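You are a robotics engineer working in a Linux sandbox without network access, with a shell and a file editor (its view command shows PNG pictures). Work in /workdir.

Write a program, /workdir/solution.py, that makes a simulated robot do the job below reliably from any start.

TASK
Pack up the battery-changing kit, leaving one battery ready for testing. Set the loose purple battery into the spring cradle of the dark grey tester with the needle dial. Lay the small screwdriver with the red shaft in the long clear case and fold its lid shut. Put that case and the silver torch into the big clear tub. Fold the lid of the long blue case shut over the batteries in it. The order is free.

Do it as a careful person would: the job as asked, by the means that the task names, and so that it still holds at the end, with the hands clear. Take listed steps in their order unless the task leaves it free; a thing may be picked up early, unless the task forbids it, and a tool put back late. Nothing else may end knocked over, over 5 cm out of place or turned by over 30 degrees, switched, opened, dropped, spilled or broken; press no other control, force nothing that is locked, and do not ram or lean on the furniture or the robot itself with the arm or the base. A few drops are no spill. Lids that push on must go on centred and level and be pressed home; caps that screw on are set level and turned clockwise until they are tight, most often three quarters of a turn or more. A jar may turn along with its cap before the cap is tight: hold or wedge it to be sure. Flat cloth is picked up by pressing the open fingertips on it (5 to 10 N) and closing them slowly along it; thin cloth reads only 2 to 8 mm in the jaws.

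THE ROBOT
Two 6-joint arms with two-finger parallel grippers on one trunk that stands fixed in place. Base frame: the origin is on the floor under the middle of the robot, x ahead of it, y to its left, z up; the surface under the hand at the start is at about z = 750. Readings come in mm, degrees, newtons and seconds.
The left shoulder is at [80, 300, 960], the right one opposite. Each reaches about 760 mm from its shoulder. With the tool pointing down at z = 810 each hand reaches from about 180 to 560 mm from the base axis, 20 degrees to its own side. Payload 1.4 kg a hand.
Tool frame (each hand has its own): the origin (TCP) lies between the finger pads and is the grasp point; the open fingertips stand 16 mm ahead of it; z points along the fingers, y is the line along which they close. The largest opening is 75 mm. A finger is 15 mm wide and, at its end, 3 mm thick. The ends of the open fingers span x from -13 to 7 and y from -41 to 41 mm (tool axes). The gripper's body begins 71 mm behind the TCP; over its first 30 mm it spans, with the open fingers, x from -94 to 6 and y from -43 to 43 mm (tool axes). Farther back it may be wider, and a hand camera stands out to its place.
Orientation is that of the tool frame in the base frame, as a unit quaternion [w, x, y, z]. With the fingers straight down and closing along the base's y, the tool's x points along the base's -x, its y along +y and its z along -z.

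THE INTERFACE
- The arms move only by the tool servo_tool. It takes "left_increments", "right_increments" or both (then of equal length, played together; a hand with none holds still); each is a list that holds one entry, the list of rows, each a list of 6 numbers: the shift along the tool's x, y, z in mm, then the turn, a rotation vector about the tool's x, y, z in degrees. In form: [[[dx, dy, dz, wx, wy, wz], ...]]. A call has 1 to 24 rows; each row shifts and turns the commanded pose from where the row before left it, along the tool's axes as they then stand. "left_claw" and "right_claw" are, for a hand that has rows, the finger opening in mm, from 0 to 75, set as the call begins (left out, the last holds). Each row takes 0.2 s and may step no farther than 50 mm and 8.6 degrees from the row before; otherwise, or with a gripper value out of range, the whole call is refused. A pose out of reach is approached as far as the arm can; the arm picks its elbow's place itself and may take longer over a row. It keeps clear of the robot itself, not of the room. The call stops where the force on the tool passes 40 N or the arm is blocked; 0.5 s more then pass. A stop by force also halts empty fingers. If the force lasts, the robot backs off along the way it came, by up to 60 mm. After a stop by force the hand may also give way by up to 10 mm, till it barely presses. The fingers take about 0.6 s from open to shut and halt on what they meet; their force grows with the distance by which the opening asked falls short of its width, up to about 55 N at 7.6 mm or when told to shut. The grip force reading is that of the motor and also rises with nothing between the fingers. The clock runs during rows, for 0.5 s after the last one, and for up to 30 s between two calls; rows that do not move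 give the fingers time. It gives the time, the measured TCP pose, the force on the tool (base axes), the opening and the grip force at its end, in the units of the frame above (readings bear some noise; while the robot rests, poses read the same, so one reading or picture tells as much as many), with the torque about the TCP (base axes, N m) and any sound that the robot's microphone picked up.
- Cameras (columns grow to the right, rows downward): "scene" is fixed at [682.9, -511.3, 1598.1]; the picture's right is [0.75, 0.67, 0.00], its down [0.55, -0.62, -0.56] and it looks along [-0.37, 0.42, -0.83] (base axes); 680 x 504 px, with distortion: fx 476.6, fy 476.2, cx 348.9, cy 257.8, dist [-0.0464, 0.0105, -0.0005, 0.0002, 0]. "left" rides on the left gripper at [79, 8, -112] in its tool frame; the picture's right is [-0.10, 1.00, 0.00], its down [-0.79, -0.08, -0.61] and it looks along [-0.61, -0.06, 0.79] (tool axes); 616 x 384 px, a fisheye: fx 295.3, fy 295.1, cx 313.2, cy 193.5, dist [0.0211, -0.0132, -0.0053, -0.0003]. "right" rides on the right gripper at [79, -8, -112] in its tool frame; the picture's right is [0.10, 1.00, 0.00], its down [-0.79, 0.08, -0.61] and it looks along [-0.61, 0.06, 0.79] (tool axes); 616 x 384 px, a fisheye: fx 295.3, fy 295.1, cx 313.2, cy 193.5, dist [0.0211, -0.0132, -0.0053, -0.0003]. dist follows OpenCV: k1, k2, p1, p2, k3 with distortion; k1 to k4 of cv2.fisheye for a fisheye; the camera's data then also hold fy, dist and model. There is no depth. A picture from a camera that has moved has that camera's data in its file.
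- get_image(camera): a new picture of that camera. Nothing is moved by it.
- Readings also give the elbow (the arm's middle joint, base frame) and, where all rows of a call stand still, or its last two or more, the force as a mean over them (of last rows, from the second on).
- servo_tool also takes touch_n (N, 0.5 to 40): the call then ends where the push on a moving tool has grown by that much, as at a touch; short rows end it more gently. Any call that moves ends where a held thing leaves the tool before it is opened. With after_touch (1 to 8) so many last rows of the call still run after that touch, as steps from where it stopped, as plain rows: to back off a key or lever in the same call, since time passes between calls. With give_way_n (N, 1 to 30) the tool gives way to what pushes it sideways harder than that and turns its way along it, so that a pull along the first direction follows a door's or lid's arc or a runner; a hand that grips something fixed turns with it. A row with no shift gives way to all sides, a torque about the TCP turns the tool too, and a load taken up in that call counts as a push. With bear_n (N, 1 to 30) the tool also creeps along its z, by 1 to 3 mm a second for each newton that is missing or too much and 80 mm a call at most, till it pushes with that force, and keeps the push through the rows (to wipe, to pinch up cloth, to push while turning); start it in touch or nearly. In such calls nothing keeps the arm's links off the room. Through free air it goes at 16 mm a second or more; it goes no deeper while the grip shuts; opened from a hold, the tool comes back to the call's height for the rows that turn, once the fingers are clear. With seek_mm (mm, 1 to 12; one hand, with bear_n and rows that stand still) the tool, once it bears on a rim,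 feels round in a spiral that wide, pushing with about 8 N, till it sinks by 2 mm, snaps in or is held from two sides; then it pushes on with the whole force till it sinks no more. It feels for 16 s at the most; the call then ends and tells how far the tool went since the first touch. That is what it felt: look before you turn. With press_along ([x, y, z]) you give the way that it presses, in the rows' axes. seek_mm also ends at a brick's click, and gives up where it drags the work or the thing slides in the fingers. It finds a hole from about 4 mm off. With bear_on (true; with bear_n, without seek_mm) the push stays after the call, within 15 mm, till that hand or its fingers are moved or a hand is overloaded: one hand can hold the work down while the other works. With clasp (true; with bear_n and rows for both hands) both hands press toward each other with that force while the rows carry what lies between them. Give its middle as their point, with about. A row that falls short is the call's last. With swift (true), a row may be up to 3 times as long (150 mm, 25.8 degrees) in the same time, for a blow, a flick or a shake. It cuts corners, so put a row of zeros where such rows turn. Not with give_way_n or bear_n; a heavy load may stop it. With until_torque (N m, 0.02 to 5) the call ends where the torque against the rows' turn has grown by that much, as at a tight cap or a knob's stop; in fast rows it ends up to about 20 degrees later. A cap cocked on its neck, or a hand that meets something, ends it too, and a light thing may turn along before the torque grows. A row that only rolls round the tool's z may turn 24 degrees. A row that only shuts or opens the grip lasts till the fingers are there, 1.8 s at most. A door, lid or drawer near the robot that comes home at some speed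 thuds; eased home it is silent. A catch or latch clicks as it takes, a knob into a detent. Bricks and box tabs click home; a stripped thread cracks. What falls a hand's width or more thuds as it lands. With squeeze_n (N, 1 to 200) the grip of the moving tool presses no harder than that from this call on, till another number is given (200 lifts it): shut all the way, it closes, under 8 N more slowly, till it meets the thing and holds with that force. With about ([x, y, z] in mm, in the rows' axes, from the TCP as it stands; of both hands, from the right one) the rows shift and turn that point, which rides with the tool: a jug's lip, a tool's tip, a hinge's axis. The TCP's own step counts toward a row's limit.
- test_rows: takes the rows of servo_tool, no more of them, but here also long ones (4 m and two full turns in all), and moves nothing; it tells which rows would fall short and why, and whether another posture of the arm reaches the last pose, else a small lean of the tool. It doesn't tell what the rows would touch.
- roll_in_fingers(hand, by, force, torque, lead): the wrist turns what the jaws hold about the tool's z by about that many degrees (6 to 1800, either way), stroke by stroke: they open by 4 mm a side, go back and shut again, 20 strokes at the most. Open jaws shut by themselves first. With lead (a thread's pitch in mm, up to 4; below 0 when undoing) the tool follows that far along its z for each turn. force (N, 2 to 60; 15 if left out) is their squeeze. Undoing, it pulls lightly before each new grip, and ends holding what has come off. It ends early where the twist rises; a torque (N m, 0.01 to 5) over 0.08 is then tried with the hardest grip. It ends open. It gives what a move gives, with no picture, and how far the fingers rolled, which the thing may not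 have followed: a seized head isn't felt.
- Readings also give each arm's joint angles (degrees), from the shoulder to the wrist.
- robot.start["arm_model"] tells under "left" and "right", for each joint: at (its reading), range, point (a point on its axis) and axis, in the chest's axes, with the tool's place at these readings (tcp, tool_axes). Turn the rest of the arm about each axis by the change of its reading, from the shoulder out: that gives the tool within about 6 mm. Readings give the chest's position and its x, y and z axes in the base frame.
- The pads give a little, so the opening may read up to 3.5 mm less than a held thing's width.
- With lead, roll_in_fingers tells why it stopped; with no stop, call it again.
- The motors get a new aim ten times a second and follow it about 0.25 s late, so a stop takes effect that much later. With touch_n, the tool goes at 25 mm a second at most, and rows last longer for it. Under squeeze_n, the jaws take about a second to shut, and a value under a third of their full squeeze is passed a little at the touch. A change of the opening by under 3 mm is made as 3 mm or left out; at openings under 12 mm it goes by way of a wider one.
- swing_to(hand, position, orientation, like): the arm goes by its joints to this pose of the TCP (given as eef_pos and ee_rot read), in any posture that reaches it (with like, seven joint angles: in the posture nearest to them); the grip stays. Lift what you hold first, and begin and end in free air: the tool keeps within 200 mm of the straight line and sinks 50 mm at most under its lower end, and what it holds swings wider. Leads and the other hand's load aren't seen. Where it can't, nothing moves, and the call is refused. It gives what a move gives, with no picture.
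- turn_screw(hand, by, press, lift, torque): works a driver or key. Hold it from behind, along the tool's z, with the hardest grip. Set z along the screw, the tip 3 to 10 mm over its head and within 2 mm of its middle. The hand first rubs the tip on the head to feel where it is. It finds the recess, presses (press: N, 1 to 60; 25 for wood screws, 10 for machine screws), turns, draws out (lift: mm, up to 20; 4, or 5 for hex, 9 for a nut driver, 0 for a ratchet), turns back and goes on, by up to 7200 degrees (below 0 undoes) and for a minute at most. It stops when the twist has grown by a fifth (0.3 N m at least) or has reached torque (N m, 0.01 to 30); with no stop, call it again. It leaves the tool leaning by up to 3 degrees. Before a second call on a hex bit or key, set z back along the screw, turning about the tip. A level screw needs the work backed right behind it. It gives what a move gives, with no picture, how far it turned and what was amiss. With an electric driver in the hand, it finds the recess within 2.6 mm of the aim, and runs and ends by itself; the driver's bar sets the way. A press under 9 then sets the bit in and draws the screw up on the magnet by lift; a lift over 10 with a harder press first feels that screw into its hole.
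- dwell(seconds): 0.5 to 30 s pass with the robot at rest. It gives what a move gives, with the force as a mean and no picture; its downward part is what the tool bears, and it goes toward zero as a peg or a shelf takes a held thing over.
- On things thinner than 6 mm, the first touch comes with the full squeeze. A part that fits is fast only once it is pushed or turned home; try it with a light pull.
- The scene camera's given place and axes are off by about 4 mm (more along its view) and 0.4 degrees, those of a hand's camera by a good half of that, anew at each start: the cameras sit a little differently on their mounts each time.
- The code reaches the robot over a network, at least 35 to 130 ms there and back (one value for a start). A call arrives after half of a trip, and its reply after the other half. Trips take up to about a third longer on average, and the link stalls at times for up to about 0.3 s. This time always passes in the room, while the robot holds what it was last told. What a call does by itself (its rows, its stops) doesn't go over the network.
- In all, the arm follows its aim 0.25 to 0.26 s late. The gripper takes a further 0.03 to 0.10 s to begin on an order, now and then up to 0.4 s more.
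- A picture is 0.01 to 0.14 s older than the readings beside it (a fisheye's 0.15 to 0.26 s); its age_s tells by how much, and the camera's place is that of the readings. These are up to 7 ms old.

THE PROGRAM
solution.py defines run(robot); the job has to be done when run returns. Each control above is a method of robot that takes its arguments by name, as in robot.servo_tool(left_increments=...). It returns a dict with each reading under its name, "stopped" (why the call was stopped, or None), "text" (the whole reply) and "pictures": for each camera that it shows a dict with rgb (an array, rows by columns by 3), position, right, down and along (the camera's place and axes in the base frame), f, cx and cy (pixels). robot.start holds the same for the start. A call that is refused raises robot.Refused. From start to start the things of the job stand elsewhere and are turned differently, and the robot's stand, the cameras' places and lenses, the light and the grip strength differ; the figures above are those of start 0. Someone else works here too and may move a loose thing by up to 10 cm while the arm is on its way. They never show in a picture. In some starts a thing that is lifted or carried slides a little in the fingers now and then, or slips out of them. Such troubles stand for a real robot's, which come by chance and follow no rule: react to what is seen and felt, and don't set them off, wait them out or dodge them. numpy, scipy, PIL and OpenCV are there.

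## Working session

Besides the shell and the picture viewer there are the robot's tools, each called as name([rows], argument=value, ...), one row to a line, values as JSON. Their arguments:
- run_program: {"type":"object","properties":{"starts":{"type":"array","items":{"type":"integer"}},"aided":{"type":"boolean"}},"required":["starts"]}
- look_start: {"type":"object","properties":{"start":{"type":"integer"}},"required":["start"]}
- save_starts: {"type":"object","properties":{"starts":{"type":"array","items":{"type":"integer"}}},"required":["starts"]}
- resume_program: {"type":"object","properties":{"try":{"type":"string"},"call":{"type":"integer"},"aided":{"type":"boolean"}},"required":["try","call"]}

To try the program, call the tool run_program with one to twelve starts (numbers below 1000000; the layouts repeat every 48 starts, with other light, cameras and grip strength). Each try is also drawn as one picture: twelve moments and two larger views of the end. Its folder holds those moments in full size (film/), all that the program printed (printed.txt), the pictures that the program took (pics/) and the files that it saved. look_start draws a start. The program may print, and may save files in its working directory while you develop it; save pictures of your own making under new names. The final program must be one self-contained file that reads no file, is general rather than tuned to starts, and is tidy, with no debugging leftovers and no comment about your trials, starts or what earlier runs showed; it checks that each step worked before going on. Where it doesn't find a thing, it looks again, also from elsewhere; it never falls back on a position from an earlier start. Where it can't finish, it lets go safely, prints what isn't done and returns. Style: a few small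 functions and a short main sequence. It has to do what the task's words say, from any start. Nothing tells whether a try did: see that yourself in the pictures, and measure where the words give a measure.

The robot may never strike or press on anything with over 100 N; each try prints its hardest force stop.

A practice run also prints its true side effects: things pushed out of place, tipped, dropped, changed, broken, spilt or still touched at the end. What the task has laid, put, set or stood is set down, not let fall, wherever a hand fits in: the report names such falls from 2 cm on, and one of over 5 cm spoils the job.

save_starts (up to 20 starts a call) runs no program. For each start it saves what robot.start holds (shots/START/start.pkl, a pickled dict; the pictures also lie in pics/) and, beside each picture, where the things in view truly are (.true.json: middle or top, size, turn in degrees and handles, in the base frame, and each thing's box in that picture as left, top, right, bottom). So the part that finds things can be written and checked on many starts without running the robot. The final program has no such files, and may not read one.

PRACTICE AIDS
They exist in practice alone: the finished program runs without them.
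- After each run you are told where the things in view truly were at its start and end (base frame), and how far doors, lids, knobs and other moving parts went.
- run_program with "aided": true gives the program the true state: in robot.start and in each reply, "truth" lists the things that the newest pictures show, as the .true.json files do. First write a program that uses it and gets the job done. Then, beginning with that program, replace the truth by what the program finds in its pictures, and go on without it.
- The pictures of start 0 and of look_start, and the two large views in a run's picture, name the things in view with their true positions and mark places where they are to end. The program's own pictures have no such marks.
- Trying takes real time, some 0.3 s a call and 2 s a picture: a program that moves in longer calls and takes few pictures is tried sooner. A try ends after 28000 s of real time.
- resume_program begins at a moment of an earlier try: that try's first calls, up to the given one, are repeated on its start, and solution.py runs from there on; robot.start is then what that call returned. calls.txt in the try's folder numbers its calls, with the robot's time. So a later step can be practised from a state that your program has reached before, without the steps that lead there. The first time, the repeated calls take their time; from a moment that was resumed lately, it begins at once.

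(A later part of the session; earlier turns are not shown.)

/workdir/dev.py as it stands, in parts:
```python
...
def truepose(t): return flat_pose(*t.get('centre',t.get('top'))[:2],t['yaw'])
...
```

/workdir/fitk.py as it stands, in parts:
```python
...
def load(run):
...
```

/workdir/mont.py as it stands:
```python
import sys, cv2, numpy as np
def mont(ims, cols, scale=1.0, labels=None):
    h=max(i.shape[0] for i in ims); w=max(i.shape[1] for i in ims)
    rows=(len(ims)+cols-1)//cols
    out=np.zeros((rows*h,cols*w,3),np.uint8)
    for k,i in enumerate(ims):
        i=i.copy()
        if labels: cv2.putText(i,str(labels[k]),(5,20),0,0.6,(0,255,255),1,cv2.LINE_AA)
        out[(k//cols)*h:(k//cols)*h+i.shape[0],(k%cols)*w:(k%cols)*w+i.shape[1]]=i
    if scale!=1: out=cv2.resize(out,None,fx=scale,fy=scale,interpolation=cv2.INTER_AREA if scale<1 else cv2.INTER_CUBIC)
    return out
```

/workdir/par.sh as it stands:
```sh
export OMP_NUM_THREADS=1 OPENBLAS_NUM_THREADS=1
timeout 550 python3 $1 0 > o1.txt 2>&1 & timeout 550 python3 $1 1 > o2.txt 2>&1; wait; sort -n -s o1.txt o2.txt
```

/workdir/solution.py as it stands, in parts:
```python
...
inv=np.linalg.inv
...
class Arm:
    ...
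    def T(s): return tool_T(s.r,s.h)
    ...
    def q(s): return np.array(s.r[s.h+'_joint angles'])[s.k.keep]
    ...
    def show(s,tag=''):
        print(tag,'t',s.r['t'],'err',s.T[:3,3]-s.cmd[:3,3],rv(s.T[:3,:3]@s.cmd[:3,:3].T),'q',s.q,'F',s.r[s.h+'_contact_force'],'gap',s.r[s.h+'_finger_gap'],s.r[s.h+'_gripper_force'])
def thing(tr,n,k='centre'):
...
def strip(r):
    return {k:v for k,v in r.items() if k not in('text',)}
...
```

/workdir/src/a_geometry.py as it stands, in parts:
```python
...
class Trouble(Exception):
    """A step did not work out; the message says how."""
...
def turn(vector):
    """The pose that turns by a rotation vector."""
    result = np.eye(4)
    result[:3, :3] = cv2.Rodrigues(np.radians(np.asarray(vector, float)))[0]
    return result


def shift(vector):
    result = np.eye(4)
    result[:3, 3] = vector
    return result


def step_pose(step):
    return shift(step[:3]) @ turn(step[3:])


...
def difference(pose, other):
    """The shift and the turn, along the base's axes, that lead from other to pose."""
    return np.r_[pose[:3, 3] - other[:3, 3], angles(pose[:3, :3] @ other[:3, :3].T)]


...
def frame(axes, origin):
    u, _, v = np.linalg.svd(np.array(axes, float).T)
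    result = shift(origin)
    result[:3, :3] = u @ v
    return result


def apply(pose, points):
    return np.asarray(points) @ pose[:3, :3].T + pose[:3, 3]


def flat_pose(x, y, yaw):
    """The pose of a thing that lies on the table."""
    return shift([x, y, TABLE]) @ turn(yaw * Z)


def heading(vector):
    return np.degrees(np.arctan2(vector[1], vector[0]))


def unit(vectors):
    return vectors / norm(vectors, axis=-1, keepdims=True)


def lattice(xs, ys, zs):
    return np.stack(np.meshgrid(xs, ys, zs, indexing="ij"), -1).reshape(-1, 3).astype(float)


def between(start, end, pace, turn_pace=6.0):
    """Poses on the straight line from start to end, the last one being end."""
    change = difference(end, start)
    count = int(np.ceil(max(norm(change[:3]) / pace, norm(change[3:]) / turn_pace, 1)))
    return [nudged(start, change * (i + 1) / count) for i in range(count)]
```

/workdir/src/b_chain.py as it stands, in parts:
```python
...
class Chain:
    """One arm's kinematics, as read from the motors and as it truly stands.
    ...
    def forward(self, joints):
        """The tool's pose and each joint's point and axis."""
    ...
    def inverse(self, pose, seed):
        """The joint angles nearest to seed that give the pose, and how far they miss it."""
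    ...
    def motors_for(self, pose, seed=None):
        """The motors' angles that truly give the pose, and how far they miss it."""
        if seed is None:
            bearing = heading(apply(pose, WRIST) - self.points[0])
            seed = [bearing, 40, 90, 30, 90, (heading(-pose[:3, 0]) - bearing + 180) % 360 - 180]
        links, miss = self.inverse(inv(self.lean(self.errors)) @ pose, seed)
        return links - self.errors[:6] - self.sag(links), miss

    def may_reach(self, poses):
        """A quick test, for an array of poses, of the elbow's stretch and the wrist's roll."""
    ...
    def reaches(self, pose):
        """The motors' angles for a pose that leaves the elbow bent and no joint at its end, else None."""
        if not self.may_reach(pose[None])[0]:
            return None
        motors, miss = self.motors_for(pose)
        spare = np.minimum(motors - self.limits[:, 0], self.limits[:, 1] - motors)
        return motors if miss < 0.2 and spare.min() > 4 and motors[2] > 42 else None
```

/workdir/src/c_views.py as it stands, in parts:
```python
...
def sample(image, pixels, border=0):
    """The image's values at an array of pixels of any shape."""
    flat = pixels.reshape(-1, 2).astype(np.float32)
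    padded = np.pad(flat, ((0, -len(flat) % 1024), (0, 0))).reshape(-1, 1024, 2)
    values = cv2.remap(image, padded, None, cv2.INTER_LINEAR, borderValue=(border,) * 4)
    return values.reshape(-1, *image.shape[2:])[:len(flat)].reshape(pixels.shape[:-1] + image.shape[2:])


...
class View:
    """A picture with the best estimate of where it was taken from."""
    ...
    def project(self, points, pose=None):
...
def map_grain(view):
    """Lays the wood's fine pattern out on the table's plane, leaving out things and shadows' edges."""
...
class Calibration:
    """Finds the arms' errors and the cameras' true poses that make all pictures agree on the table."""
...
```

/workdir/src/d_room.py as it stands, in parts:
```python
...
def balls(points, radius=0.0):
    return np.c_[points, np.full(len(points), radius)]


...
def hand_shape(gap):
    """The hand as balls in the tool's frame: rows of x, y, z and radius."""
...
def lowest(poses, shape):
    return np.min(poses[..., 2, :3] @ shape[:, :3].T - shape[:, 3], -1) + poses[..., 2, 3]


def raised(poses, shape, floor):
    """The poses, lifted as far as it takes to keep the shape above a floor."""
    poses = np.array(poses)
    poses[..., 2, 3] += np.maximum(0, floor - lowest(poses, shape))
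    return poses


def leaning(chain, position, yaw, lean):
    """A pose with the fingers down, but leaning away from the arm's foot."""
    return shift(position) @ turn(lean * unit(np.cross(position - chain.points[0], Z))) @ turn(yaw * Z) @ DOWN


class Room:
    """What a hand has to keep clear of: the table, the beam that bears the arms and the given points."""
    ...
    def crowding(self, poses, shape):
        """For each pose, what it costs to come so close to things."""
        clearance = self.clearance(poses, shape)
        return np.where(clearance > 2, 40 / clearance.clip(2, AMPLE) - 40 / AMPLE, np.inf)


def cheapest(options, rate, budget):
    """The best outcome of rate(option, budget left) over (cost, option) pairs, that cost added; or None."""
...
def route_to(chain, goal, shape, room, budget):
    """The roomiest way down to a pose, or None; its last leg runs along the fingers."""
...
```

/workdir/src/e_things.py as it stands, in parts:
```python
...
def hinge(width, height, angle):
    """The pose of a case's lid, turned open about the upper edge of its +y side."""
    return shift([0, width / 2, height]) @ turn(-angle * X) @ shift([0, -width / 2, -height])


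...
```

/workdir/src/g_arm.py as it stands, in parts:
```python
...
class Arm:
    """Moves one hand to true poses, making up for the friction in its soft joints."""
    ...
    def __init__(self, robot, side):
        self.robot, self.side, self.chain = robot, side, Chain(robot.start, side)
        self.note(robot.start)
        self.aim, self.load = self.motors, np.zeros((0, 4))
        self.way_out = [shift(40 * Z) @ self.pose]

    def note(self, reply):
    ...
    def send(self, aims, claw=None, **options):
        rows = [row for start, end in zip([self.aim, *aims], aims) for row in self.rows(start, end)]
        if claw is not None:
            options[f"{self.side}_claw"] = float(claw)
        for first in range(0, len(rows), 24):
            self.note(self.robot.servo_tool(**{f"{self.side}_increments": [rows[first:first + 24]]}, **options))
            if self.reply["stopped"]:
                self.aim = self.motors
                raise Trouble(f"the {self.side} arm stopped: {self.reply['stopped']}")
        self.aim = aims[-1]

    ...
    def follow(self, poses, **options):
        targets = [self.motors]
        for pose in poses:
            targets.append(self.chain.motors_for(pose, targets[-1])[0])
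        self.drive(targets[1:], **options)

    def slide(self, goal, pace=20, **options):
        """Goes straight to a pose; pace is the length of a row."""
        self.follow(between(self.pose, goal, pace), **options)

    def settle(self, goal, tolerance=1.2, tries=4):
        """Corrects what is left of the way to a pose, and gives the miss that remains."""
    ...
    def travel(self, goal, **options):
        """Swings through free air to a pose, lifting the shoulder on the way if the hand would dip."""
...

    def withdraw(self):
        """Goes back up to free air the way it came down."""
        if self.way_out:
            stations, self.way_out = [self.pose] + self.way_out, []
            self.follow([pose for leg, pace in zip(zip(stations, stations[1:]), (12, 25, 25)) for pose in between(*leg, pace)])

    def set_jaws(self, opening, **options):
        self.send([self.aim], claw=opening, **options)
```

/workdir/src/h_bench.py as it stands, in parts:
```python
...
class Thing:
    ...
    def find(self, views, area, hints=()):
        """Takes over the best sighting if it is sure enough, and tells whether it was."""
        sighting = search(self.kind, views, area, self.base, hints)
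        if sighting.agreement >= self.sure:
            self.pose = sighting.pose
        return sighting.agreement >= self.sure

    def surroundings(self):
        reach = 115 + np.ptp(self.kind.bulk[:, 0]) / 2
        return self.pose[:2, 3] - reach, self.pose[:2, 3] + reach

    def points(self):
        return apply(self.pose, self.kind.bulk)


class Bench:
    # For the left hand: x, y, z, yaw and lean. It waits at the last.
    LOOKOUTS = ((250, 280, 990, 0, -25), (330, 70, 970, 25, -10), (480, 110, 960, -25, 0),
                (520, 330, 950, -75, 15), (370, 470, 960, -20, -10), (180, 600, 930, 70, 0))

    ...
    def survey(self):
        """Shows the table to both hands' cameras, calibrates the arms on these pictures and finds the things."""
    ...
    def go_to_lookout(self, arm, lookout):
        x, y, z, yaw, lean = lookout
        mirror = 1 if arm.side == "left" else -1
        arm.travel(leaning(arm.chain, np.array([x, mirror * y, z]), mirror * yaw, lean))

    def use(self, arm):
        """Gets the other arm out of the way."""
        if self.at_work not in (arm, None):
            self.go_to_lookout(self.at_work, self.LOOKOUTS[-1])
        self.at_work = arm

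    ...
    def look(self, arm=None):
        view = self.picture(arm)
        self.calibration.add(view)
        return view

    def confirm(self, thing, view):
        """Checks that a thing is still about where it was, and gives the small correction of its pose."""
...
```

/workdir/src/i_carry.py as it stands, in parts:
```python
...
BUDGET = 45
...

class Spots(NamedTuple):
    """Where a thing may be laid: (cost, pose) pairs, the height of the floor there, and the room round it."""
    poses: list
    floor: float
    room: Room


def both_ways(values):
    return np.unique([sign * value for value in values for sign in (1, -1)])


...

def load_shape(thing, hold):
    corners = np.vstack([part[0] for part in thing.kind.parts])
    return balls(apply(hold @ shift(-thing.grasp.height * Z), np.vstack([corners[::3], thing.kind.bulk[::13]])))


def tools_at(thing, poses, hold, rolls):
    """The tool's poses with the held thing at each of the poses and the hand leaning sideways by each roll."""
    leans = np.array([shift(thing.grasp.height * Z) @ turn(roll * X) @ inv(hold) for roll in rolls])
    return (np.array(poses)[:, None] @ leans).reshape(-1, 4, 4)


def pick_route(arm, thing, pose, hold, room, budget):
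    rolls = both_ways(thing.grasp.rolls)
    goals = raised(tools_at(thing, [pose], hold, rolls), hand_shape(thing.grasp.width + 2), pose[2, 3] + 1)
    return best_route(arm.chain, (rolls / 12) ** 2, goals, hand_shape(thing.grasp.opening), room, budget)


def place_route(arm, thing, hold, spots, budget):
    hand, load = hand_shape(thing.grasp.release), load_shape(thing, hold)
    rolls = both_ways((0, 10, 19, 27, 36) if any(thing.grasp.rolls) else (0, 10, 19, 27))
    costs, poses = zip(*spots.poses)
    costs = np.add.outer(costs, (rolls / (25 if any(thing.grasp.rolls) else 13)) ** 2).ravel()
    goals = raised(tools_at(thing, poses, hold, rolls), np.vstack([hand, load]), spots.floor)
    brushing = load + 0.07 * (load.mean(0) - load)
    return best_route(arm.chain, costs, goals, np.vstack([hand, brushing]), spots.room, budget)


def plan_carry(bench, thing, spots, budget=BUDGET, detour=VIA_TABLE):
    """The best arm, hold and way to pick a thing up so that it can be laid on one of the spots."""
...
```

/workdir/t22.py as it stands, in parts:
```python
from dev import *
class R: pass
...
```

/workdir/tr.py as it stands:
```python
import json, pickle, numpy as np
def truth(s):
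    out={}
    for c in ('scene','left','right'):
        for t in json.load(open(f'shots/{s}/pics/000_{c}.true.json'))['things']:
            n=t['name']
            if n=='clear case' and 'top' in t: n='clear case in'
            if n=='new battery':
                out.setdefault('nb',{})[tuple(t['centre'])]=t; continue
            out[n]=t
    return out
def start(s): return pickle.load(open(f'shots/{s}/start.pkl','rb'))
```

```bash
cd /workdir; python3 - <<'E'
p='src/i_carry.py'; s=open(p).read()
s=s.replace('''    """Where a thing may be laid: (cost, pose) pairs, the height of the floor there, and the room round it."""
    poses: list
    floor: float
    room: Room
''','''    """Where a thing may be laid: (cost, pose) pairs, the height of the floor there, and the room round it.

    sequel is a pose that the thing is to be brought to from there.
    """
    poses: list
    floor: float
    room: Room
    sequel: np.ndarray = None
''')
s=s.replace('''    brushing = load''','''    if spots.sequel is not None:
        ends = tools_at(thing, [spots.sequel], hold, rolls)
        costs += np.where(arm.chain.may_reach(shift(-8 * arm.inward(ends[0])) @ ends),
                          spots.room.crowding(ends, hand[hand[:, 2] < -5]), np.inf)
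    brushing = load''')
s+='''

def plan_detour(bench, thing, plan):
    """A plan to lay a thing where the plan's arm can take it with the plan's hold, and that spot."""
    room, (edge, _), shape = bench.room(thing), bench.area[0], balls(thing.kind.bulk[::7], 10)
    poses = np.array([flat_pose(*where) for where in lattice(edge + np.arange(60, 400, 40), np.arange(-120, 330, 40), np.arange(0, 360, 20))])
    poses = poses[plan.arm.chain.may_reach(shift(-25 * plan.arm.inward(thing.pose)) @ tools_at(thing, poses, plan.hold, [0]))]
    costs = room.crowding(poses, shape) + [norm(difference(pose, thing.pose) / [150, 150, 150, 90, 90, 90]) for pose in poses]

    def rate(pose, budget):
        pick = pick_route(plan.arm, thing, pose, plan.hold, room, budget)
        first = pick and plan_carry(bench, thing, Spots([(0, pose)], TABLE, room), budget - pick.cost, None)
        return first and Detour(first.cost + pick.cost, first, pose)

    return cheapest([(costs[i], poses[i]) for i in np.argsort(costs)[:40]], rate, BUDGET)


# ---------------------------------------------------------------- picking and placing

def approach(bench, arm, thing, route, close_look=True, **options):
    """Goes down a route till just short of its goal, looking at the thing that it leads to; gives the corrected goal."""
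    bench.use(arm)
    arm.travel(route.top, **options)
    change = bench.confirm(thing, bench.look(arm)) if thing else np.eye(4)
    arm.way_out = [route.top]
    arm.slide(change @ route.near, rest=2)
    if close_look:
        change = bench.confirm(thing, bench.look(arm)) @ change
    arm.way_out = [change @ route.near, route.top]
    arm.settle(change @ route.near, tolerance=2)
    return change @ route.goal


def pick(bench, thing, plan):
    arm, grasp = plan.arm, thing.grasp
    goal = approach(bench, arm, thing, plan.route, claw=grasp.opening)
    arm.slide(goal, pace=8)
    arm.settle(goal)
    arm.set_jaws(0, squeeze_n=30)
    if not grasp.width - 5 < arm.gap < grasp.width + 3:
        arm.set_jaws(grasp.opening)
        raise Trouble(f"the jaws missed the {thing.name}")
    line = inv(arm.pose) @ thing.pose @ shift(grasp.height * Z)
    along, across = unit(line[:3, 0] * [1, 0, 1]), np.sign(line[1, 1]) * Y
    arm.take(thing, frame([along, across, np.cross(along, across)], line[:3, 3] * [1, 0, 1]))
    arm.way_out = [shift(20 * Z) @ arm.pose] + arm.way_out[1:]
    arm.withdraw()


def let_go(arm, base):
    """Opens the jaws and notes where the thing now lies."""
    thing, line = arm.held, arm.pose @ arm.hold
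    arm.set_jaws(thing.grasp.release)
    arm.take(None)
    thing.pose, thing.base = shift([*line[:2, 3], base]) @ turn(heading(line[:3, 0]) * Z), base


def put_down(bench, arm, spots, target=None, close_look=False):
    thing = arm.held
    route = place_route(arm, thing, arm.hold, spots, np.inf)
    if not route:
        raise Trouble(f"there is no way to lay the {thing.name} down as it is held")
    goal = approach(bench, arm, target, route, close_look)
    arm.slide(goal, pace=8)
    arm.settle(goal, tolerance=2, tries=2)
    let_go(arm, spots.floor)
    arm.withdraw(rest=2)
    if not thing.find([bench.look(arm)], thing.surroundings(), [thing.pose]):
        raise Trouble(f"the {thing.name} is not to be seen where it was laid")


def take_up(bench, thing, spots):
    """Gets a thing into a hand that can lay it on one of the spots, and gives that hand's arm."""
    for arm in bench.arms:
        if arm.held is thing:
            return arm
    plan = plan_carry(bench, thing, spots)
    if plan and plan.route.goal is None:
        detour = plan_detour(bench, thing, plan)
        if detour:
            pick(bench, thing, detour.plan)
            put_down(bench, detour.plan.arm, Spots([(0, detour.pose)], TABLE, bench.room(thing)))
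        plan = plan_carry(bench, thing, spots, detour=None)
    if not plan:
        raise Trouble(f"neither hand can take the {thing.name} to its place")
    pick(bench, thing, plan)
    return plan.arm
'''
s=s.replace('''class Spots(''','''class Detour(NamedTuple):
    cost: float
    plan: Plan
    pose: np.ndarray


class Spots(''')
old=s[s.index("def load_shape"):s.index("def tools_at")]
s=s.replace(old,"").replace("load_shape(thing, hold)","thing.as_load(hold)")
open(p,'w').write(s)
p='src/h_bench.py'; s=open(p).read()
s=s.replace('''        return apply(self.pose, self.kind.bulk)
''','''        return apply(self.pose, self.kind.bulk)

    def as_load(self, hold):
        """Its shape in the frame of the tool that holds it."""
        corners = np.vstack([part[0] for part in self.kind.parts])
        return balls(apply(hold @ shift(-self.grasp.height * Z), np.vstack([corners[::3], self.kind.bulk[::13]])))
''')
open(p,'w').write(s)
p='src/g_arm.py'; s=open(p).read()
s=s.replace('''        self.aim, self.load = self.motors, np.zeros((0, 4))
        self.way_out = [shift(40 * Z) @ self.pose]
''','''        self.aim, self.way_out = self.motors, [shift(40 * Z) @ self.pose]
        self.take(None)

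    def take(self, thing, hold=None):
        self.held, self.hold, self.load = thing, hold, thing.as_load(hold) if thing else np.zeros((0, 4))

    def inward(self, pose):
        """The level direction from a pose to the arm's foot."""
        return unit((self.chain.points[0] - pose[:3, 3]) * [1, 1, 0])
''')
s=s.replace("def withdraw(self):","def withdraw(self, **options):").replace("for pose in between(*leg, pace)])","for pose in between(*leg, pace)], **options)")
open(p,'w').write(s)
E
cat > src/j_steps.py <<'E'
# ---------------------------------------------------------------- the steps of the job

CASE_FLOOR, TUB_FLOOR, CRADLE_FLOOR, RAILS = TABLE + 4, TABLE + 7, TABLE + 10, TABLE + 13.5


def either_end(pose):
    return [pose, pose @ turn(180 * Z)]


def stow_screwdriver(bench):
    screwdriver, case = bench.screwdriver, bench.clear_case
    spots = Spots([(cost, pose) for cost, y in ((0, -8), (0.7, -14)) for pose in either_end(case.pose @ shift([0, y, 4]))],
                  CASE_FLOOR, bench.room(screwdriver))
    put_down(bench, take_up(bench, screwdriver, spots), spots, case, close_look=True)
    if np.any(abs(apply(inv(case.pose), screwdriver.points())[:, :2]) > [106, 34]):
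        raise Trouble("the screwdriver does not lie in the clear case")
    bench.things.remove(screwdriver)


class Stroke(NamedTuple):
    """A route to behind an open lid, and the poses that lead from there down onto the shut lid."""
    cost: float
    arm: Arm
    route: Route
    arc: np.ndarray


def plan_stroke(bench, case, size):
    _, width, height = size
    tips = np.array([apply(case.pose @ hinge(width, height, angle), [0, 13 - width / 2, height + 10])
                     for angle in np.linspace(120, 0, 13)])
    hand, room, others = hand_shape(0), bench.room(), bench.room(case)

    def rate(option, budget):
        arm, yaw, lean = option
        bearing = heading(tips[6] - arm.chain.points[0])
        arc = np.array([shift(tip) for tip in tips - tips[6]]) @ leaning(arm.chain, tips[6], bearing + yaw, lean) @ shift(-15 * Z)
        if any(arm.chain.reaches(pose) is None for pose in arc[::4]):
            return None
        cost = others.crowding(arc, hand).max()
        route = route_to(arm.chain, arc[0], hand, room, budget - cost)
        return route and Stroke(cost + route.cost, arm, route, arc)

    return cheapest([((lean / 15) ** 2 + abs(yaw) / 100, (arm, yaw, lean)) for arm in bench.arms
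                     for yaw in both_ways((0, 35, 70, 100)) for lean in (0, 10, 20, 30, 40)], rate, BUDGET)


def shut_lid(bench, case, size, shut):
    stroke = plan_stroke(bench, case, size)
    if not stroke:
        raise Trouble(f"neither hand can get behind the lid of the {case.name}")
    arm = stroke.arm
    arc = approach(bench, arm, case, stroke.route, close_look=False, claw=0) @ inv(stroke.arc[0]) @ stroke.arc
    arm.slide(arc[0], pace=12)
    arm.way_out = [shift(FREE_AIR * Z - lowest(arc[-1], hand_shape(0)) * Z) @ arc[-1]]
    arm.follow(arc[1:])
    for depth in (6, 12, 18):
        arm.follow([shift(-depth * Z) @ arc[-1]], rest=1)
    arm.way_out = [shift(30 * Z) @ arc[-1], stroke.route.top]
    arm.withdraw(rest=2)
    case.kind = shut
    bench.confirm(case, bench.look(arm))


def shut_clear_case(bench):
    shut_lid(bench, bench.clear_case, CLEAR_SIZE, CLEAR_SHUT)


def shut_blue_case(bench):
    shut_lid(bench, bench.blue_case, BLUE_SIZE, BLUE_SHUT)


def case_spots(bench, side):
    poses = either_end(bench.tub.pose @ turn(side * Z) @ shift([0, -24, 7]))
    return Spots([(0, pose) for pose in poses], TUB_FLOOR, bench.room(bench.clear_case))


def torch_spots(bench, case_pose):
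    """Places on the tub's floor beside a case that has the given pose."""
    case, tub = bench.clear_case, bench.tub
    side = min(range(0, 360, 90), key=lambda side: apply(inv(tub.pose @ turn(side * Z)), case_pose[:3, 3])[1])
    poses = [(abs(x) / 30, pose) for x in (-14, 0, 14) for y in (42, 52, 60)
             for pose in either_end(tub.pose @ turn(side * Z) @ shift([x, y, 7]))]
    others = [thing.points() for thing in bench.things if thing not in (case, bench.torch) and thing.pose is not None]
    return Spots(poses, TUB_FLOOR, Room(others + [apply(case_pose, case.kind.bulk)]))


class Side(NamedTuple):
    cost: float
    angle: float


def stow_case(bench):
    def rate(side, budget):
        spots = case_spots(bench, side)
        first = plan_carry(bench, bench.clear_case, spots, budget)
        second = first and plan_carry(bench, bench.torch, torch_spots(bench, spots.poses[0][1]), budget - first.cost)
        return second and Side(first.cost + second.cost, side)

    side = cheapest([(0, side) for side in range(0, 360, 90)], rate, 2 * BUDGET)
    if not side:
        raise Trouble("neither hand reaches into the tub")
    spots = case_spots(bench, side.angle)
    put_down(bench, take_up(bench, bench.clear_case, spots), spots, bench.tub)


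def stow_torch(bench):
    spots = torch_spots(bench, bench.clear_case.pose)
    put_down(bench, take_up(bench, bench.torch, spots), spots, bench.tub)


def in_cradle(tester, x, z, tilt):
    """The battery's pose with the middle of its minus end at x and z and its plus end raised by tilt."""
    return tester.pose @ shift([x, 0, z]) @ turn(-tilt * Y) @ shift([25, 0, -7])


def load_battery(bench):
    battery, tester = bench.battery, bench.tester
    entry = in_cradle(tester, -15, 20.5, 20)
    spots = Spots([(0, entry)], CRADLE_FLOOR, bench.room(battery), in_cradle(tester, -26, 19, 0))
    arm = take_up(bench, battery, spots)
    route = place_route(arm, battery, arm.hold, spots, np.inf)
    if not route:
        raise Trouble("there is no way to set the battery in as it is held")
    goal = approach(bench, arm, tester, route)
    grip = inv(in_cradle(tester, -15, 20.5, 20)) @ goal
    arm.slide(goal, pace=8)
    arm.settle(goal, tolerance=1)
    bench.look(arm)
    arm.slide(in_cradle(tester, -27, 20.5, 20) @ grip, pace=3)
    arm.settle(in_cradle(tester, -27, 20.5, 20) @ grip, tries=2)
    bench.look(arm)
    level = raised(in_cradle(tester, -26.5, 17, 0) @ grip, hand_shape(14), RAILS - 1)
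    arm.follow(between(in_cradle(tester, -27, 20.5, 20) @ grip, level, 2, 4))
    arm.settle(level, tries=2)
    bench.look(arm)
    let_go(arm, CRADLE_FLOOR)
    arm.slide(level @ shift(-32 * Z), pace=8, rest=2)
    bench.look(arm)
    arm.set_jaws(0)
    top = shift(apply(tester.pose, [3, 0, 24]) - apply(level, 15 * Z)) @ level
    arm.slide(shift(10 * Z) @ top, pace=10)
    arm.settle(shift(10 * Z) @ top)
    arm.slide(shift(-7 * Z) @ top, pace=4, rest=2)
    arm.slide(level @ shift(-32 * Z), pace=10, rest=2, claw=40)
    bench.look(arm)
    arm.withdraw()
E
cat > src/k_main.py <<'E'
# ---------------------------------------------------------------- the job

def attempt(bench, step, tries=3):
    """Takes a step, beginning it anew after trouble, and tells whether it got done."""
    for _ in range(tries):
        try:
            step(bench)
            return True
        except Trouble as trouble:
            print(f"{step.__name__}: {trouble}")
    return False


STEPS = [stow_screwdriver, shut_clear_case, load_battery, stow_case, stow_torch, shut_blue_case]


def run(robot):
    bench = Bench(robot)
    bench.survey()
    for step in STEPS:
        attempt(bench, step)
E
cat > src/z_dev.py <<'E'
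# ---- dev hooks
import pickle, time, traceback, os
np.set_printoptions(precision=1, suppress=True, linewidth=220)
LOG, SHOTS, CALLS = open("log.txt", "w"), [], [0]
_print = print
def say(*a): _print(*a, file=LOG, flush=True)
def print(*a): _print(*a); say("!!", *a)
def short(p): return "(%.1f %.1f %.1f)" % tuple(p[:3, 3])
class Spy:
    def __init__(s, robot): s.r, s.start, s.Refused, s.truth, s.t = robot, robot.start, robot.Refused, None, 0
    def __getattr__(s, n):
        def f(**k):
            r = getattr(s.r, n)(**k); CALLS[0] += 1; s.truth = r.get("truth", s.truth); s.t = r.get("t", s.t); return r
        return f
def wrap(owner, name, after):
    d = owner if isinstance(owner, dict) else None
    old = d[name] if d is not None else getattr(owner, name)
    def new(*a, **k):
        t = time.process_time(); r = old(*a, **k); after(r, time.process_time() - t, *a, **k); return r
    new.__name__ = name
    if d is not None: d[name] = new
    else: setattr(owner, name, new)
_note = Arm.note
def note(s, reply):
    _note(s, reply)
    if hasattr(s, "aim"):
        extra = [l for l in reply["text"].splitlines() if not l.startswith(("left_", "right_", "t:", "chest", "truth")) and l.strip()]
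        p = s.pose
        say("  #%d t%.1f %s" % (CALLS[0], reply["t"], s.side[0]), short(p), "z", p[:3, 2] * 100, "F", s.force, "gap", s.gap, reply[s.side + "_gripper_force"], " | ".join(extra)[:300])
Arm.note = note
wrap(Arm, "settle", lambda r, t, s, goal, **k: say("   settled", difference(s.pose, goal), "lag", (s.aim - s.motors).round(2)))
def _shot(v, t, b, arm=None):
    SHOTS.append(dict(view=v, call=CALLS[0], side=arm and arm.side, truth=b.robot.truth, gap=arm and arm.gap, held=arm and arm.held and arm.held.name, hold=arm and arm.hold,
                      things={x.name: x.pose for x in b.things}))
    for old in SHOTS[:-1]: freeze(old, keep=True)
def freeze(d, keep=False):
    v = d.get("view")
    if v is not None:
        d.update(lens=v.lens, pose=v.pose, links=v.links, own=v.own_error, errors=v.chain and v.chain.errors.copy())
        if not keep or v.grain is not None: d.pop("view")
wrap(Bench, "picture", _shot)
wrap(Bench, "look", lambda v, t, b, arm=None: say("   look %d (#%d) own" % (len(SHOTS) - 1, CALLS[0]), v.own_error.round(2).tolist(), "matches", sum(len(m) for k, m in b.calibration.matches.items() if v in k), "%.1fs" % t))
wrap(globals(), "search", lambda r, t, kind, views, area, base, hints=(): say("   search", [n for n, k in globals().items() if k is kind][:1], short(r.pose), "yaw %.1f agree %.2f vis %.1f" % (heading(r.pose[:3, 0]), r.agreement, r.visible), "moved", difference(r.pose, hints[0])[[0, 1, 5]] if len(hints) else "", "%.1fs" % t))
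def _route(r): return "NONE" if not r else "cost %.1f" % r.cost + ("" if r.goal is None else " goal " + short(r.goal) + " x %s z %s" % (r.goal[:3, 0] * 100, r.goal[:3, 2] * 100))
_approach = approach
def approach(bench, arm, thing, route, *a, **k):
    say(" approach", arm.side, thing and thing.name, "holding", arm.held and arm.held.name, _route(route)); return _approach(bench, arm, thing, route, *a, **k)
def save_state(bench, name):
    robot = bench.robot; C = bench.calibration
    ix = {v: i for i, v in enumerate(C.views)}
    state = dict(call=CALLS[0], chains=[vars(a.chain) for a in bench.arms],
                 arms=[dict(aim=a.aim, way_out=a.way_out, held=a.held and a.held.name, hold=a.hold) for a in bench.arms],
                 views=[(v.lens, v.chain and C.chains.index(v.chain), v.links, v.own_error, v.pose, np.packbits(v.clear > 0)) for v in C.views], n=len(C.survey),
                 matches={(ix[a], ix[b]): m for (a, b), m in C.matches.items()}, area=bench.area, at_work=bench.at_work and bench.at_work.side,
                 things={t.name: (t.pose, t.base, [n for n, k in globals().items() if k is t.kind][0]) for t in bench.things})
    pickle.dump(state, open("state_%s.pkl" % name, "wb")); say("== state", name, "at call", CALLS[0])
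def load_state(robot, path):
    st = pickle.load(open(path, "rb")); CALLS[0] = st["call"]
    bench = Bench.__new__(Bench); _init = Chain.__init__
    chains = dict(zip(("left", "right"), st["chains"]))
    Chain.__init__ = lambda s, start, side: vars(s).update(chains[side])
    bench.__init__(robot); Chain.__init__ = _init
    bench.things = [t for t in bench.things if t.name in st["things"]]
    for t in bench.things: t.pose, t.base, k = st["things"][t.name]; t.kind = globals()[k]
    for a, d in zip(bench.arms, st["arms"]):
        a.aim, a.way_out = d["aim"], d["way_out"]; a.take(next((t for t in bench.things if t.name == d["held"]), None), d["hold"])
    C = bench.calibration = Calibration.__new__(Calibration); C.chains = [a.chain for a in bench.arms]; C.views = []
    for lens, c, links, own, pose, clear in st["views"]:
        v = View(lens); v.chain, v.links, v.own_error, v.pose = None if c is None else C.chains[c], links, own, pose
        v.clear = np.float32(np.unpackbits(clear)[:v.red.size].reshape(v.red.shape)); map_grain(v); C.views.append(v)
    C.survey = C.views[:st["n"]]; C.matches = {(C.views[i], C.views[j]): m for (i, j), m in st["matches"].items()}
    bench.area = st["area"]; bench.at_work = next((a for a in bench.arms if a.side == st["at_work"]), None)
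    return bench
_attempt = attempt
def attempt(bench, step, *a, **k):
    if DEV.get("states"): save_state(bench, step.__name__)
    say("==", step.__name__, "t", bench.robot.t, "call", CALLS[0]); return _attempt(bench, step, *a, **k)
_run = run
def run(robot):
    robot = Spy(robot)
    try:
        if DEV.get("steps"):
            if DEV.get("resume"): bench = load_state(robot, DEV["resume"])
            else: bench = Bench(robot); bench.survey()
            for name in DEV["steps"]: attempt(bench, globals()[name], DEV.get("tries", 2))
        else: _run(robot)
    except Exception: print(traceback.format_exc())
    finally:
        for d in SHOTS: freeze(d)
        pickle.dump((robot.start, SHOTS), open("shots.pkl", "wb")); say("end t", robot.t, "cpu", time.process_time())
E
cat > build.py <<'E'
import glob,sys
parts=[open(f).read().strip('\n') for f in sorted(glob.glob('/workdir/src/[a-y]_*.py'))]
s='\n\n\n'.join(parts)+'\n'
if sys.argv[1:]!=['final']: s+='\n\nDEV = %s\n'%(sys.argv[1] if sys.argv[1:] else '{}')+open('/workdir/src/z_dev.py').read()
open('/workdir/solution.py','w').write(s); compile(s,'solution.py','exec'); print(s.count('\n'),'lines')
E
cat > fake.py <<'E'
# a kinematic stand-in for the robot with perfect perception, to shake out code errors and plans
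from dev import *
import t22
class Fake:
    class Refused(Exception): pass
    def __init__(s,n):
        s.start=start(n); s.k={h:Chain(s.start,h) for h in ('left','right')}; s.q={h:k.home.copy() for h,k in s.k.items()}; s.gap={h:75 for h in s.k}; s.t=0; s.calls=0; s.bench=None
    def servo_tool(s,**k):
        r={'stopped':None,'text':''}; s.calls+=1
        for h,c in s.k.items():
            if h+'_increments' in k:
                rows=k[h+'_increments'][0]; assert 1<=len(rows)<=24; s.t+=0.2*len(rows)+0.6; p=c.forward(s.q[h])[0]
                for row in rows:
                    assert norm(row[:3])<=50 and norm(row[3:])<=8.6
                    p=p@step_pose(np.array(row)); s.q[h],miss=c.inverse(p,s.q[h])
                    if miss>3: print('   short',h,round(miss),s.q[h])
                if h+'_claw' in k:
                    s.gap[h]=k[h+'_claw']
                    if 'squeeze_n' in k: s.gap[h]=s.width
            p=c.forward(s.q[h])[0]; x=Rotation.from_matrix(p[:3,:3]).as_quat()
            r.update({h+'_eef_pos':p[:3,3],h+'_ee_rot':[x[3],*x[:3]],h+'_joint angles':np.insert(s.q[h],2,0),h+'_finger_gap':s.gap[h],h+'_contact_force':[0,0,0],h+'_gripper_force':0})
        r['t']=s.t; return r
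Arm.FRICTION=Arm.FRICTION*0
Bench.look=lambda s,arm=None:None
Thing.find=lambda s,*a,**k:True
_pick=pick
def pick(bench,thing,plan): bench.robot.width=thing.grasp.width; PICKS.append('%s:%s'%(thing.name[:5],plan.arm.side[0])); _pick(bench,thing,plan)
if __name__=='__main__':
  for n in (range(int(sys.argv[1]),48,2) if len(sys.argv)==2 else map(int,sys.argv[2:])):
    r=Fake(n); b=Bench(r); T=truth(n); PICKS=[]; t=time.time()
    for th,nm in zip(b.things,('small screwdriver','torch','doubtful battery','clear case','blue case','tester cradle','clear plastic tub')): th.pose=truepose(T[nm])
    for a in b.arms: a.chain.errors[16]=-1
    e=b.tester.pose[0,3]-369; b.area=np.array([[e,-720],[e+600,620]])
    for a in b.arms:
        for l in b.LOOKOUTS: b.go_to_lookout(a,l)
    t0=r.t; ok=[attempt(b,st,1) for st in STEPS]
    print(n,'ok' if all(ok) else ok,PICKS,'sim %.0f+%.0f calls %d cpu %.1f'%(t0,r.t-t0,r.calls,time.time()-t),flush=True)
E
sed -i 's/^from dev import \*$/exec(open("dev.py").read())/; /^import t22/d' fake.py; python3 fake.py - 0 1
```

```text
Traceback (most recent call last):
  File "/workdir/fake.py", line 29, in <module>
    r=Fake(n); b=Bench(r); T=truth(n); PICKS=[]; t=time.time()
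                 ~~~~~^^^
  File "/workdir/src/h_bench.py", line 45, in __init__
    self.robot, self.arms = robot, [Arm(robot, side) for side in ("left", "right")]
                                    ~~~^^^^^^^^^^^^^
  File "/workdir/src/g_arm.py", line 10, in __init__
    self.aim, self.way_out = self.motors, [shift(40 * Z) @ self.pose]
                                                           ^^^^^^^^^
  File "/workdir/src/g_arm.py", line 33, in pose
    return self.chain.true_pose(self.links, self.chain.errors)
                                ^^^^^^^^^^
  File "/workdir/src/g_arm.py", line 29, in links
    return self.motors + self.chain.sag(self.motors) - self.chain.PLAY * np.tanh((self.aim - self.motors) / 0.1)
                                                                                  ^^^^^^^^
AttributeError: 'Arm' object has no attribute 'aim'
```

```bash
cd /workdir; python3 - <<'E'
p='src/g_arm.py'; s=open(p).read()
s=s.replace("        self.aim, self.way_out = self.motors, [shift(40 * Z) @ self.pose]\n","        self.aim = self.motors\n        self.way_out = [shift(40 * Z) @ self.pose]\n")
open(p,'w').write(s)
E
python3 fake.py - 0 1 && bash par.sh fake.py
```

```text
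Traceback (most recent call last):
  File "/workdir/fake.py", line 34, in <module>
    for l in b.LOOKOUTS: b.go_to_lookout(a,l)
                         ~~~~~~~~~~~~~~~^^^^^
  File "/workdir/src/h_bench.py", line 75, in go_to_lookout
    arm.travel(leaning(arm.chain, np.array([x, mirror * y, z]), mirror * yaw, lean))
    ~~~~~~~~~~^^^^^^^^^^^^^^^^^^^^^^^^^^^^^^^^^^^^^^^^^^^^^^^^^^^^^^^^^^^^^^^^^^^^^^
  File "/workdir/src/g_arm.py", line 98, in travel
    raise Trouble(f"the {self.side} arm fell short of a pose")
Trouble: the left arm fell short of a pose
```

```bash
cd /workdir; cat > t20.py <<'E'
from dev import *
st=start(0); k=Chain(st,'left')
for x,y,z,yaw,lean in Bench.LOOKOUTS+((270,280,970,0,-15),(330,70,950,25,-10),(460,130,950,-25,10),(500,330,940,-75,20),(370,450,940,-20,-5)):
    p=leaning(k,np.array([x,y,z]),yaw,lean); print((x,y,z,yaw,lean),p[:3,2],*k.motors_for(p),(p@k.mount)[:3,3],(p@k.mount)[:3,2])
E
python3 t20.py
```

```text
(250, 280, 990, 0, -25) [-0.42  0.04 -0.91] [ 5.15 13.38 95.36 88.15 90.37  5.23] 40.954005077515994 [ 225.16  281.68 1126.41] [ 0.22 -0.02 -0.98]
(330, 70, 970, 25, -10) [-0.13  0.11 -0.98] [34.76 33.01 64.46 88.01 90.99 59.84] 19.26086965221914 [ 269.88   29.89 1088.34] [ 0.47  0.29 -0.83]
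(480, 110, 960, -25, 0) [ 0.  0. -1.] [24.42 55.43 26.37 82.72 90.   -0.59] 98.42996020317557 [ 410.79  150.52 1073.11] [ 0.53 -0.31 -0.79]
(520, 330, 950, -75, 15) [ 0.26  0.02 -0.97] [  2.05  30.86  72.19  60.73  91.51 -73.15] 0.008941402249880118 [ 477.62  407.18 1057.12] [ 0.3  -0.59 -0.75]
(370, 470, 960, -20, -10) [-0.15 -0.08 -0.98] [-24.15  35.13  63.84  88.03  89.2  -44.22] 11.157622495573847 [ 315.36  514.13 1079.56] [ 0.43 -0.33 -0.84]
(180, 600, 930, 70, 0) [ 0.  0. -1.] [-68.43  21.31  89.54  68.16  90.     1.56] 0.003827307298809421 [ 145.66  527.52 1043.11] [ 0.27  0.55 -0.79]
(270, 280, 970, 0, -15) [-0.26  0.02 -0.97] [  4.65   9.54 100.11  84.66  90.21   4.67] 0.0011710455411126541 [ 222.01  284.44 1100.01] [ 0.39 -0.04 -0.92]
(330, 70, 950, 25, -10) [-0.13  0.11 -0.98] [34.76 32.71 69.6  86.74 90.99 59.84] 0.0012688013926605156 [ 269.88   29.89 1068.34] [ 0.47  0.29 -0.83]
(460, 130, 950, -25, 10) [ 0.16 -0.07 -0.98] [23.24 38.39 57.84 72.53 90.04 -1.77] 0.0010821417935577375 [ 373.82  177.74 1047.58] [ 0.64 -0.36 -0.67]
(500, 330, 940, -75, 20) [ 0.34  0.02 -0.94] [  2.38  21.79  89.15  47.87  92.17 -72.99] 0.001947987480440518 [ 448.44  406.47 1043.54] [ 0.37 -0.59 -0.72]
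(370, 450, 940, -20, -5) [-0.08 -0.04 -1.  ] [-21.19  27.97  78.43  77.64  89.6  -41.21] 1.734141444187469e-05 [ 306.56  488.72 1057.06] [ 0.49 -0.3  -0.82]
```

```bash
cd /workdir; cat > t20.py <<'E'
from dev import *
st=start(0); K={h:Chain(st,h) for h in ('left','right')}
L=((8,5,105,84,90,0),(48,22,84,80,80,25),(25,36,64,72,100,-15),(3,24,86,52,90,-65),(-24,24,84,76,80,-25))
xs,ys=np.arange(180,760,10),np.arange(-640,520,10); P=lattice(xs,ys,[TABLE]).reshape(len(xs),-1,3); res=[]
for h,k in K.items():
    for l in L:
        q=np.array(l,float)
        if h=='right': q=q*[-1,1,1,1,-1,-1]+[0,0,0,0,180,0]
        p=k.forward(q)[0]; v=View(st['pictures'][h],k); v.pose=p@k.mount; print(h,p[:3,3],'low',lowest(p,hand_shape(75)).round(),'cam',v.pose[:3,3],v.pose[:3,2])
        d=P-v.pose[:3,3]; r=norm(d,axis=-1); res.append((sample(v.clear,v.project(P))>0.9)*295/r*(norm(d[...,:2],axis=-1)<2*-d[...,2])*np.sqrt(-d[...,2]/r))
res=np.sort(res,0)
for r in (res[-1],res[-2]):
    print('    ',ys[::6]); 
    for x,row in zip(xs[::4],r[::4,::6]): print(x,(row*100).round().astype(int))
E
python3 t20.py
```

```text
left [251.25 273.2  973.08] low 956.0 cam [ 202.64  287.58 1102.15] [ 0.39 -0.12 -0.91]
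left [230.43  40.51 965.86] low 945.0 cam [ 183.14   82.7  1089.19] [ 0.37 -0.32 -0.87]
left [455.66 159.87 950.76] low 927.0 cam [ 376.81  205.27 1055.39] [ 0.59 -0.36 -0.73]
left [496.44 317.07 939.55] low 913.0 cam [ 439.86  395.68 1038.78] [ 0.41 -0.6  -0.69]
left [358.98 421.51 944.92] low 922.0 cam [ 278.32  450.79 1053.84] [ 0.62 -0.21 -0.76]
right [ 251.2  -326.84  973.05] low 956.0 cam [ 201.   -327.48 1101.19] [ 0.4   0.   -0.91]
right [ 230.37 -559.5   965.83] low 945.0 cam [ 177.96 -531.56 1089.97] [ 0.42 -0.21 -0.88]
right [ 455.62 -440.13  950.68] low 927.0 cam [ 368.21 -406.64 1051.57] [ 0.66 -0.27 -0.7 ]
right [ 496.38 -282.95  939.45] low 913.0 cam [ 426.97 -210.69 1033.81] [ 0.51 -0.56 -0.66]
right [ 358.95 -178.55  944.89] low 922.0 cam [ 278.83 -164.26 1055.87] [ 0.62 -0.1  -0.78]
     [-640 -580 -520 -460 -400 -340 -280 -220 -160 -100  -40   20   80  140  200  260  320  380  440  500]
180 [81 85 87 84 81 84 83 78 72 72 79 85 87 85 80 83 83 79 73 66]
220 [80 85 86 83 81 84 83 78 72 71 79 84 86 84 80 83 83 80 74 66]
260 [78 82 83 81 80 82 81 77 71 70 86 82 84 82 79 82 82 78 72 65]
300 [74 78 86 77 77 80 87 94 96 93 86 78 83 78 76 79 85 93 97 95]
340 [70 79 88 72 75 85 93 91 94 91 84 76 85 92 73 82 90 91 94 92]
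380 [69 79 89 95 78 89 98 87 89 87 80 76 86 93 75 86 94 87 90 88]
420 [68 78 87 94 96 90 99 82 83 81 76 76 85 92 95 88 97 81 84 82]
460 [66 75 84 90 92 89 99 76 77 56 71 73 82 89 92 88 97 75 77 76]
500 [63 71 79 84 86 87 95 69 70 34 65 60 78 84 86 86 94 99 70  0]
540 [33 37 73 78 79 82 90 93 64 32 32 66 73 78 80 82 90 94 64  0]
580 [32 62 68 71 72 77 83 86 58 49 31 62 68 72 73 77 84 87 58  0]
620 [30 58 62 65 66 71 76 78 77 52 52 57 62 65 67 71 77 80 53  0]
660 [49 53 57 59 60 65 69 71 70 44 49 53 57 60 61 66 70 72 49 45]
700 [45 49 52 53 54 59 62 64 63 60 45 49 52 50 55 60 64 65 65 42]
740 [42 45 47 48 50 54 56 57 57 54 42 45 47 46 50 55 58 59 58 39]
     [-640 -580 -520 -460 -400 -340 -280 -220 -160 -100  -40   20   80  140  200  260  320  380  440  500]
180 [54 61 69 76 78 71 63 56 64 64 57 59 67 74 80  0  0  0  0  0]
220 [54 61 69 76 77 70 62 56 63 64 57 59 67 74 79 72 64  0  0  0]
260 [54 61 68 75 75 68 61 55 47 64 77 76 79 73 77 76 63  0  0  0]
300 [67 77 79 72 72 79 78 75 69 67 74 76 80 60 74 77 84 76 70 64]
340 [69 74 63 65 73 76 85 50 66 64 70 75 65 74 72 75 83 72 67 61]
380 [66 68 57 68 69 73 81 48 62 60 66 72 63 69 68 71 80 50 64 58]
420 [61 63 58 68 79 70 77 46 49 57 66 69 61 66 77 68 75 47  0 55]
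460 [36 58 46 67 78 89 71 43 49 31 64 64 58 66 77 64 70 45  0 52]
500 [34 39 44 49 76 83 77 41 37 30 33 40 54 48 75 85 65 69  0  0]
540 [ 0  0 41 46 73 77 72 65 58  0  0 38 54 63 73 79 74 63  0  0]
580 [ 0 46 53 60 69 71 67 61 55 31  0 46 52 60 69 72 68 63  0  0]
620 [ 0 44 50 57 64 64 61 56 53 46 30 44 50 57 64 66 63 58 53  0]
660 [29 42 47 53 59 58 56 52 48 43 39 42 47 54 60 60 57 54  0  0]
700 [ 0 40 44 49  0 53 51 48 44 40 37 40 45 26 55 54 52 49 46  0]
740 [ 0 37 41 46  0 48 46 44 41 38 35 38 42  0 32 49 48 45 42  0]
```

```bash
cd /workdir; python3 - <<'E'
from dev import *
k=Chain(start(0),'right'); print(k.axes,k.limits.T,k.home)
E
sed -i "s/        if h=='right': q=.*//" t20.py; python3 t20.py
```

```text
[[ 0.    0.    1.  ]
 [ 0.    1.    0.  ]
 [ 0.    1.    0.  ]
 [ 0.    1.    0.  ]
 [-1.    0.   -0.01]
 [ 0.01  0.01 -1.  ]] [[-148.  -88.    2.  -88.    2. -118.]
 [ 173.  118.  175.   88.  178.  118.]] [-0.09 26.65 93.25 59.4  89.63 -0.2 ]
left [251.25 273.2  973.08] low 956.0 cam [ 202.64  287.58 1102.15] [ 0.39 -0.12 -0.91]
left [230.43  40.51 965.86] low 945.0 cam [ 183.14   82.7  1089.19] [ 0.37 -0.32 -0.87]
left [455.66 159.87 950.76] low 927.0 cam [ 376.81  205.27 1055.39] [ 0.59 -0.36 -0.73]
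left [496.44 317.07 939.55] low 913.0 cam [ 439.86  395.68 1038.78] [ 0.41 -0.6  -0.69]
left [358.98 421.51 944.92] low 922.0 cam [ 278.32  450.79 1053.84] [ 0.62 -0.21 -0.76]
right [ 251.2  -273.15  973.05] low 956.0 cam [ 203.12 -287.61 1101.19] [ 0.39  0.11 -0.91]
right [230.38 -40.46 965.8 ] low 945.0 cam [ 183.63  -82.47 1088.24] [ 0.38  0.32 -0.87]
right [ 455.58 -159.84  950.7 ] low 927.0 cam [ 377.53 -204.99 1054.67] [ 0.59  0.35 -0.73]
right [ 496.3  -317.08  939.43] low 913.0 cam [ 440.36 -395.08 1038.06] [ 0.41  0.6  -0.69]
right [ 358.92 -421.42  944.88] low 922.0 cam [ 278.99 -450.69 1053.02] [ 0.62  0.21 -0.76]
     [-640 -580 -520 -460 -400 -340 -280 -220 -160 -100  -40   20   80  140  200  260  320  380  440  500]
180 [50 56 64 71 78 82 84 81 84 87 86 85 87 85 80 83 83 79 73 66]
220 [50 57 64 71 78 82 84 82 83 86 85 84 86 84 80 83 83 80 74 66]
260 [49 56 63 70 77 81 82 80 81 84 83 82 84 82 79 82 82 78 72 65]
300 [76 86 93 97 95 88 80 78 77 85 79 78 83 78 76 79 85 93 97 95]
340 [74 84 91 94 93 92 85 76 73 88 79 76 85 92 73 82 90 91 94 92]
380 [72 80 87 90 88 97 89 79 95 89 80 76 86 93 75 86 94 87 90 88]
420 [68 76 81 84 83 99 91 81 94 88 79 76 85 92 95 88 97 81 84 82]
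460 [64 70 75  0 76 99 91 92 90 85 77 73 82 89 92 88 97 75 77 76]
500 [60 65 69  0 70 97 89 86 85 80 39 38 78 84 86 86 94 99 70  0]
540 [55 60  0 64 63 92 85 80 79 75 69 66 73 78 80 82 90 94 64  0]
580 [51 38  0 58 87 86 80 74 73 69 64 62 68 72 73 77 84 87 58  0]
620 [33 36  0 53 80 79 74 67 66 64 59 57 62 65 67 71 77 80 53  0]
660 [31 34  0 48 73 71 68 62 56 58 54 53 57 60 61 66 70 72 49 45]
700 [30 32 41 44 66 65 62 55 52 53 50 49 52 50 55 60 64 65 65 42]
740 [28  0 38 58 59 58 56 52  0 48 46 45 47 46 50 55 58 59 58 39]
     [-640 -580 -520 -460 -400 -340 -280 -220 -160 -100  -40   20   80  140  200  260  320  380  440  500]
180 [ 0 27 30 34 38 43 49 56 76 72 79 82 75 74 80 51 45 40 35 31]
220 [ 0 27 30 33 38 43 70 77 76 71 79 81 74 74 79 72 64 39 35 31]
260 [ 0 27 30 33 37 60 74 75 75 81 77 79 79 73 77 76 63 39 35 31]
300 [48 55 62 68 74 78 79 72 63 80 77 76 80 60 74 77 84 76 70 64]
340 [47 53 59 66 71 86 77 74 70 75 75 74 66 74 72 75 83 72 67 61]
380 [46 51 57 62 29 83 75 69 68 60 66 70 62 69 68 71 80 50 64 58]
420 [44 49 54 58 46 78 71 65 70 60 66 69 60 66 77 68 75 47  0 55]
460 [42 46 50  0 43 72 66 81 70 56 64 67 59 66 77 64 70 45  0 52]
500 [40 43 47  0 41 66 83 79 50 44 33 35 42 48 75 85 65 69  0  0]
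540 [38 41  0  0 38 72 78 76 66 57 49 36 54 63 73 79 74 63  0  0]
580 [35  0  0  0 61 67 71 72 63 55 48 58 52 60 69 72 68 63  0  0]
620 [ 0  0  0 51 57 62 65 67 60 52 52 54 50 57 64 66 63 58 53  0]
660 [ 0  0  0  0 52 56 59 61  0 50 49 50 47 54 60 60 57 54  0  0]
700 [ 0  0  0  0 48 52 54 34  0 47 45 46 45  0 55 54 52 49 46  0]
740 [ 0  0  0 41 44 47 49 50  0 44 42 43 42  0 32 49 48 45 42  0]
```

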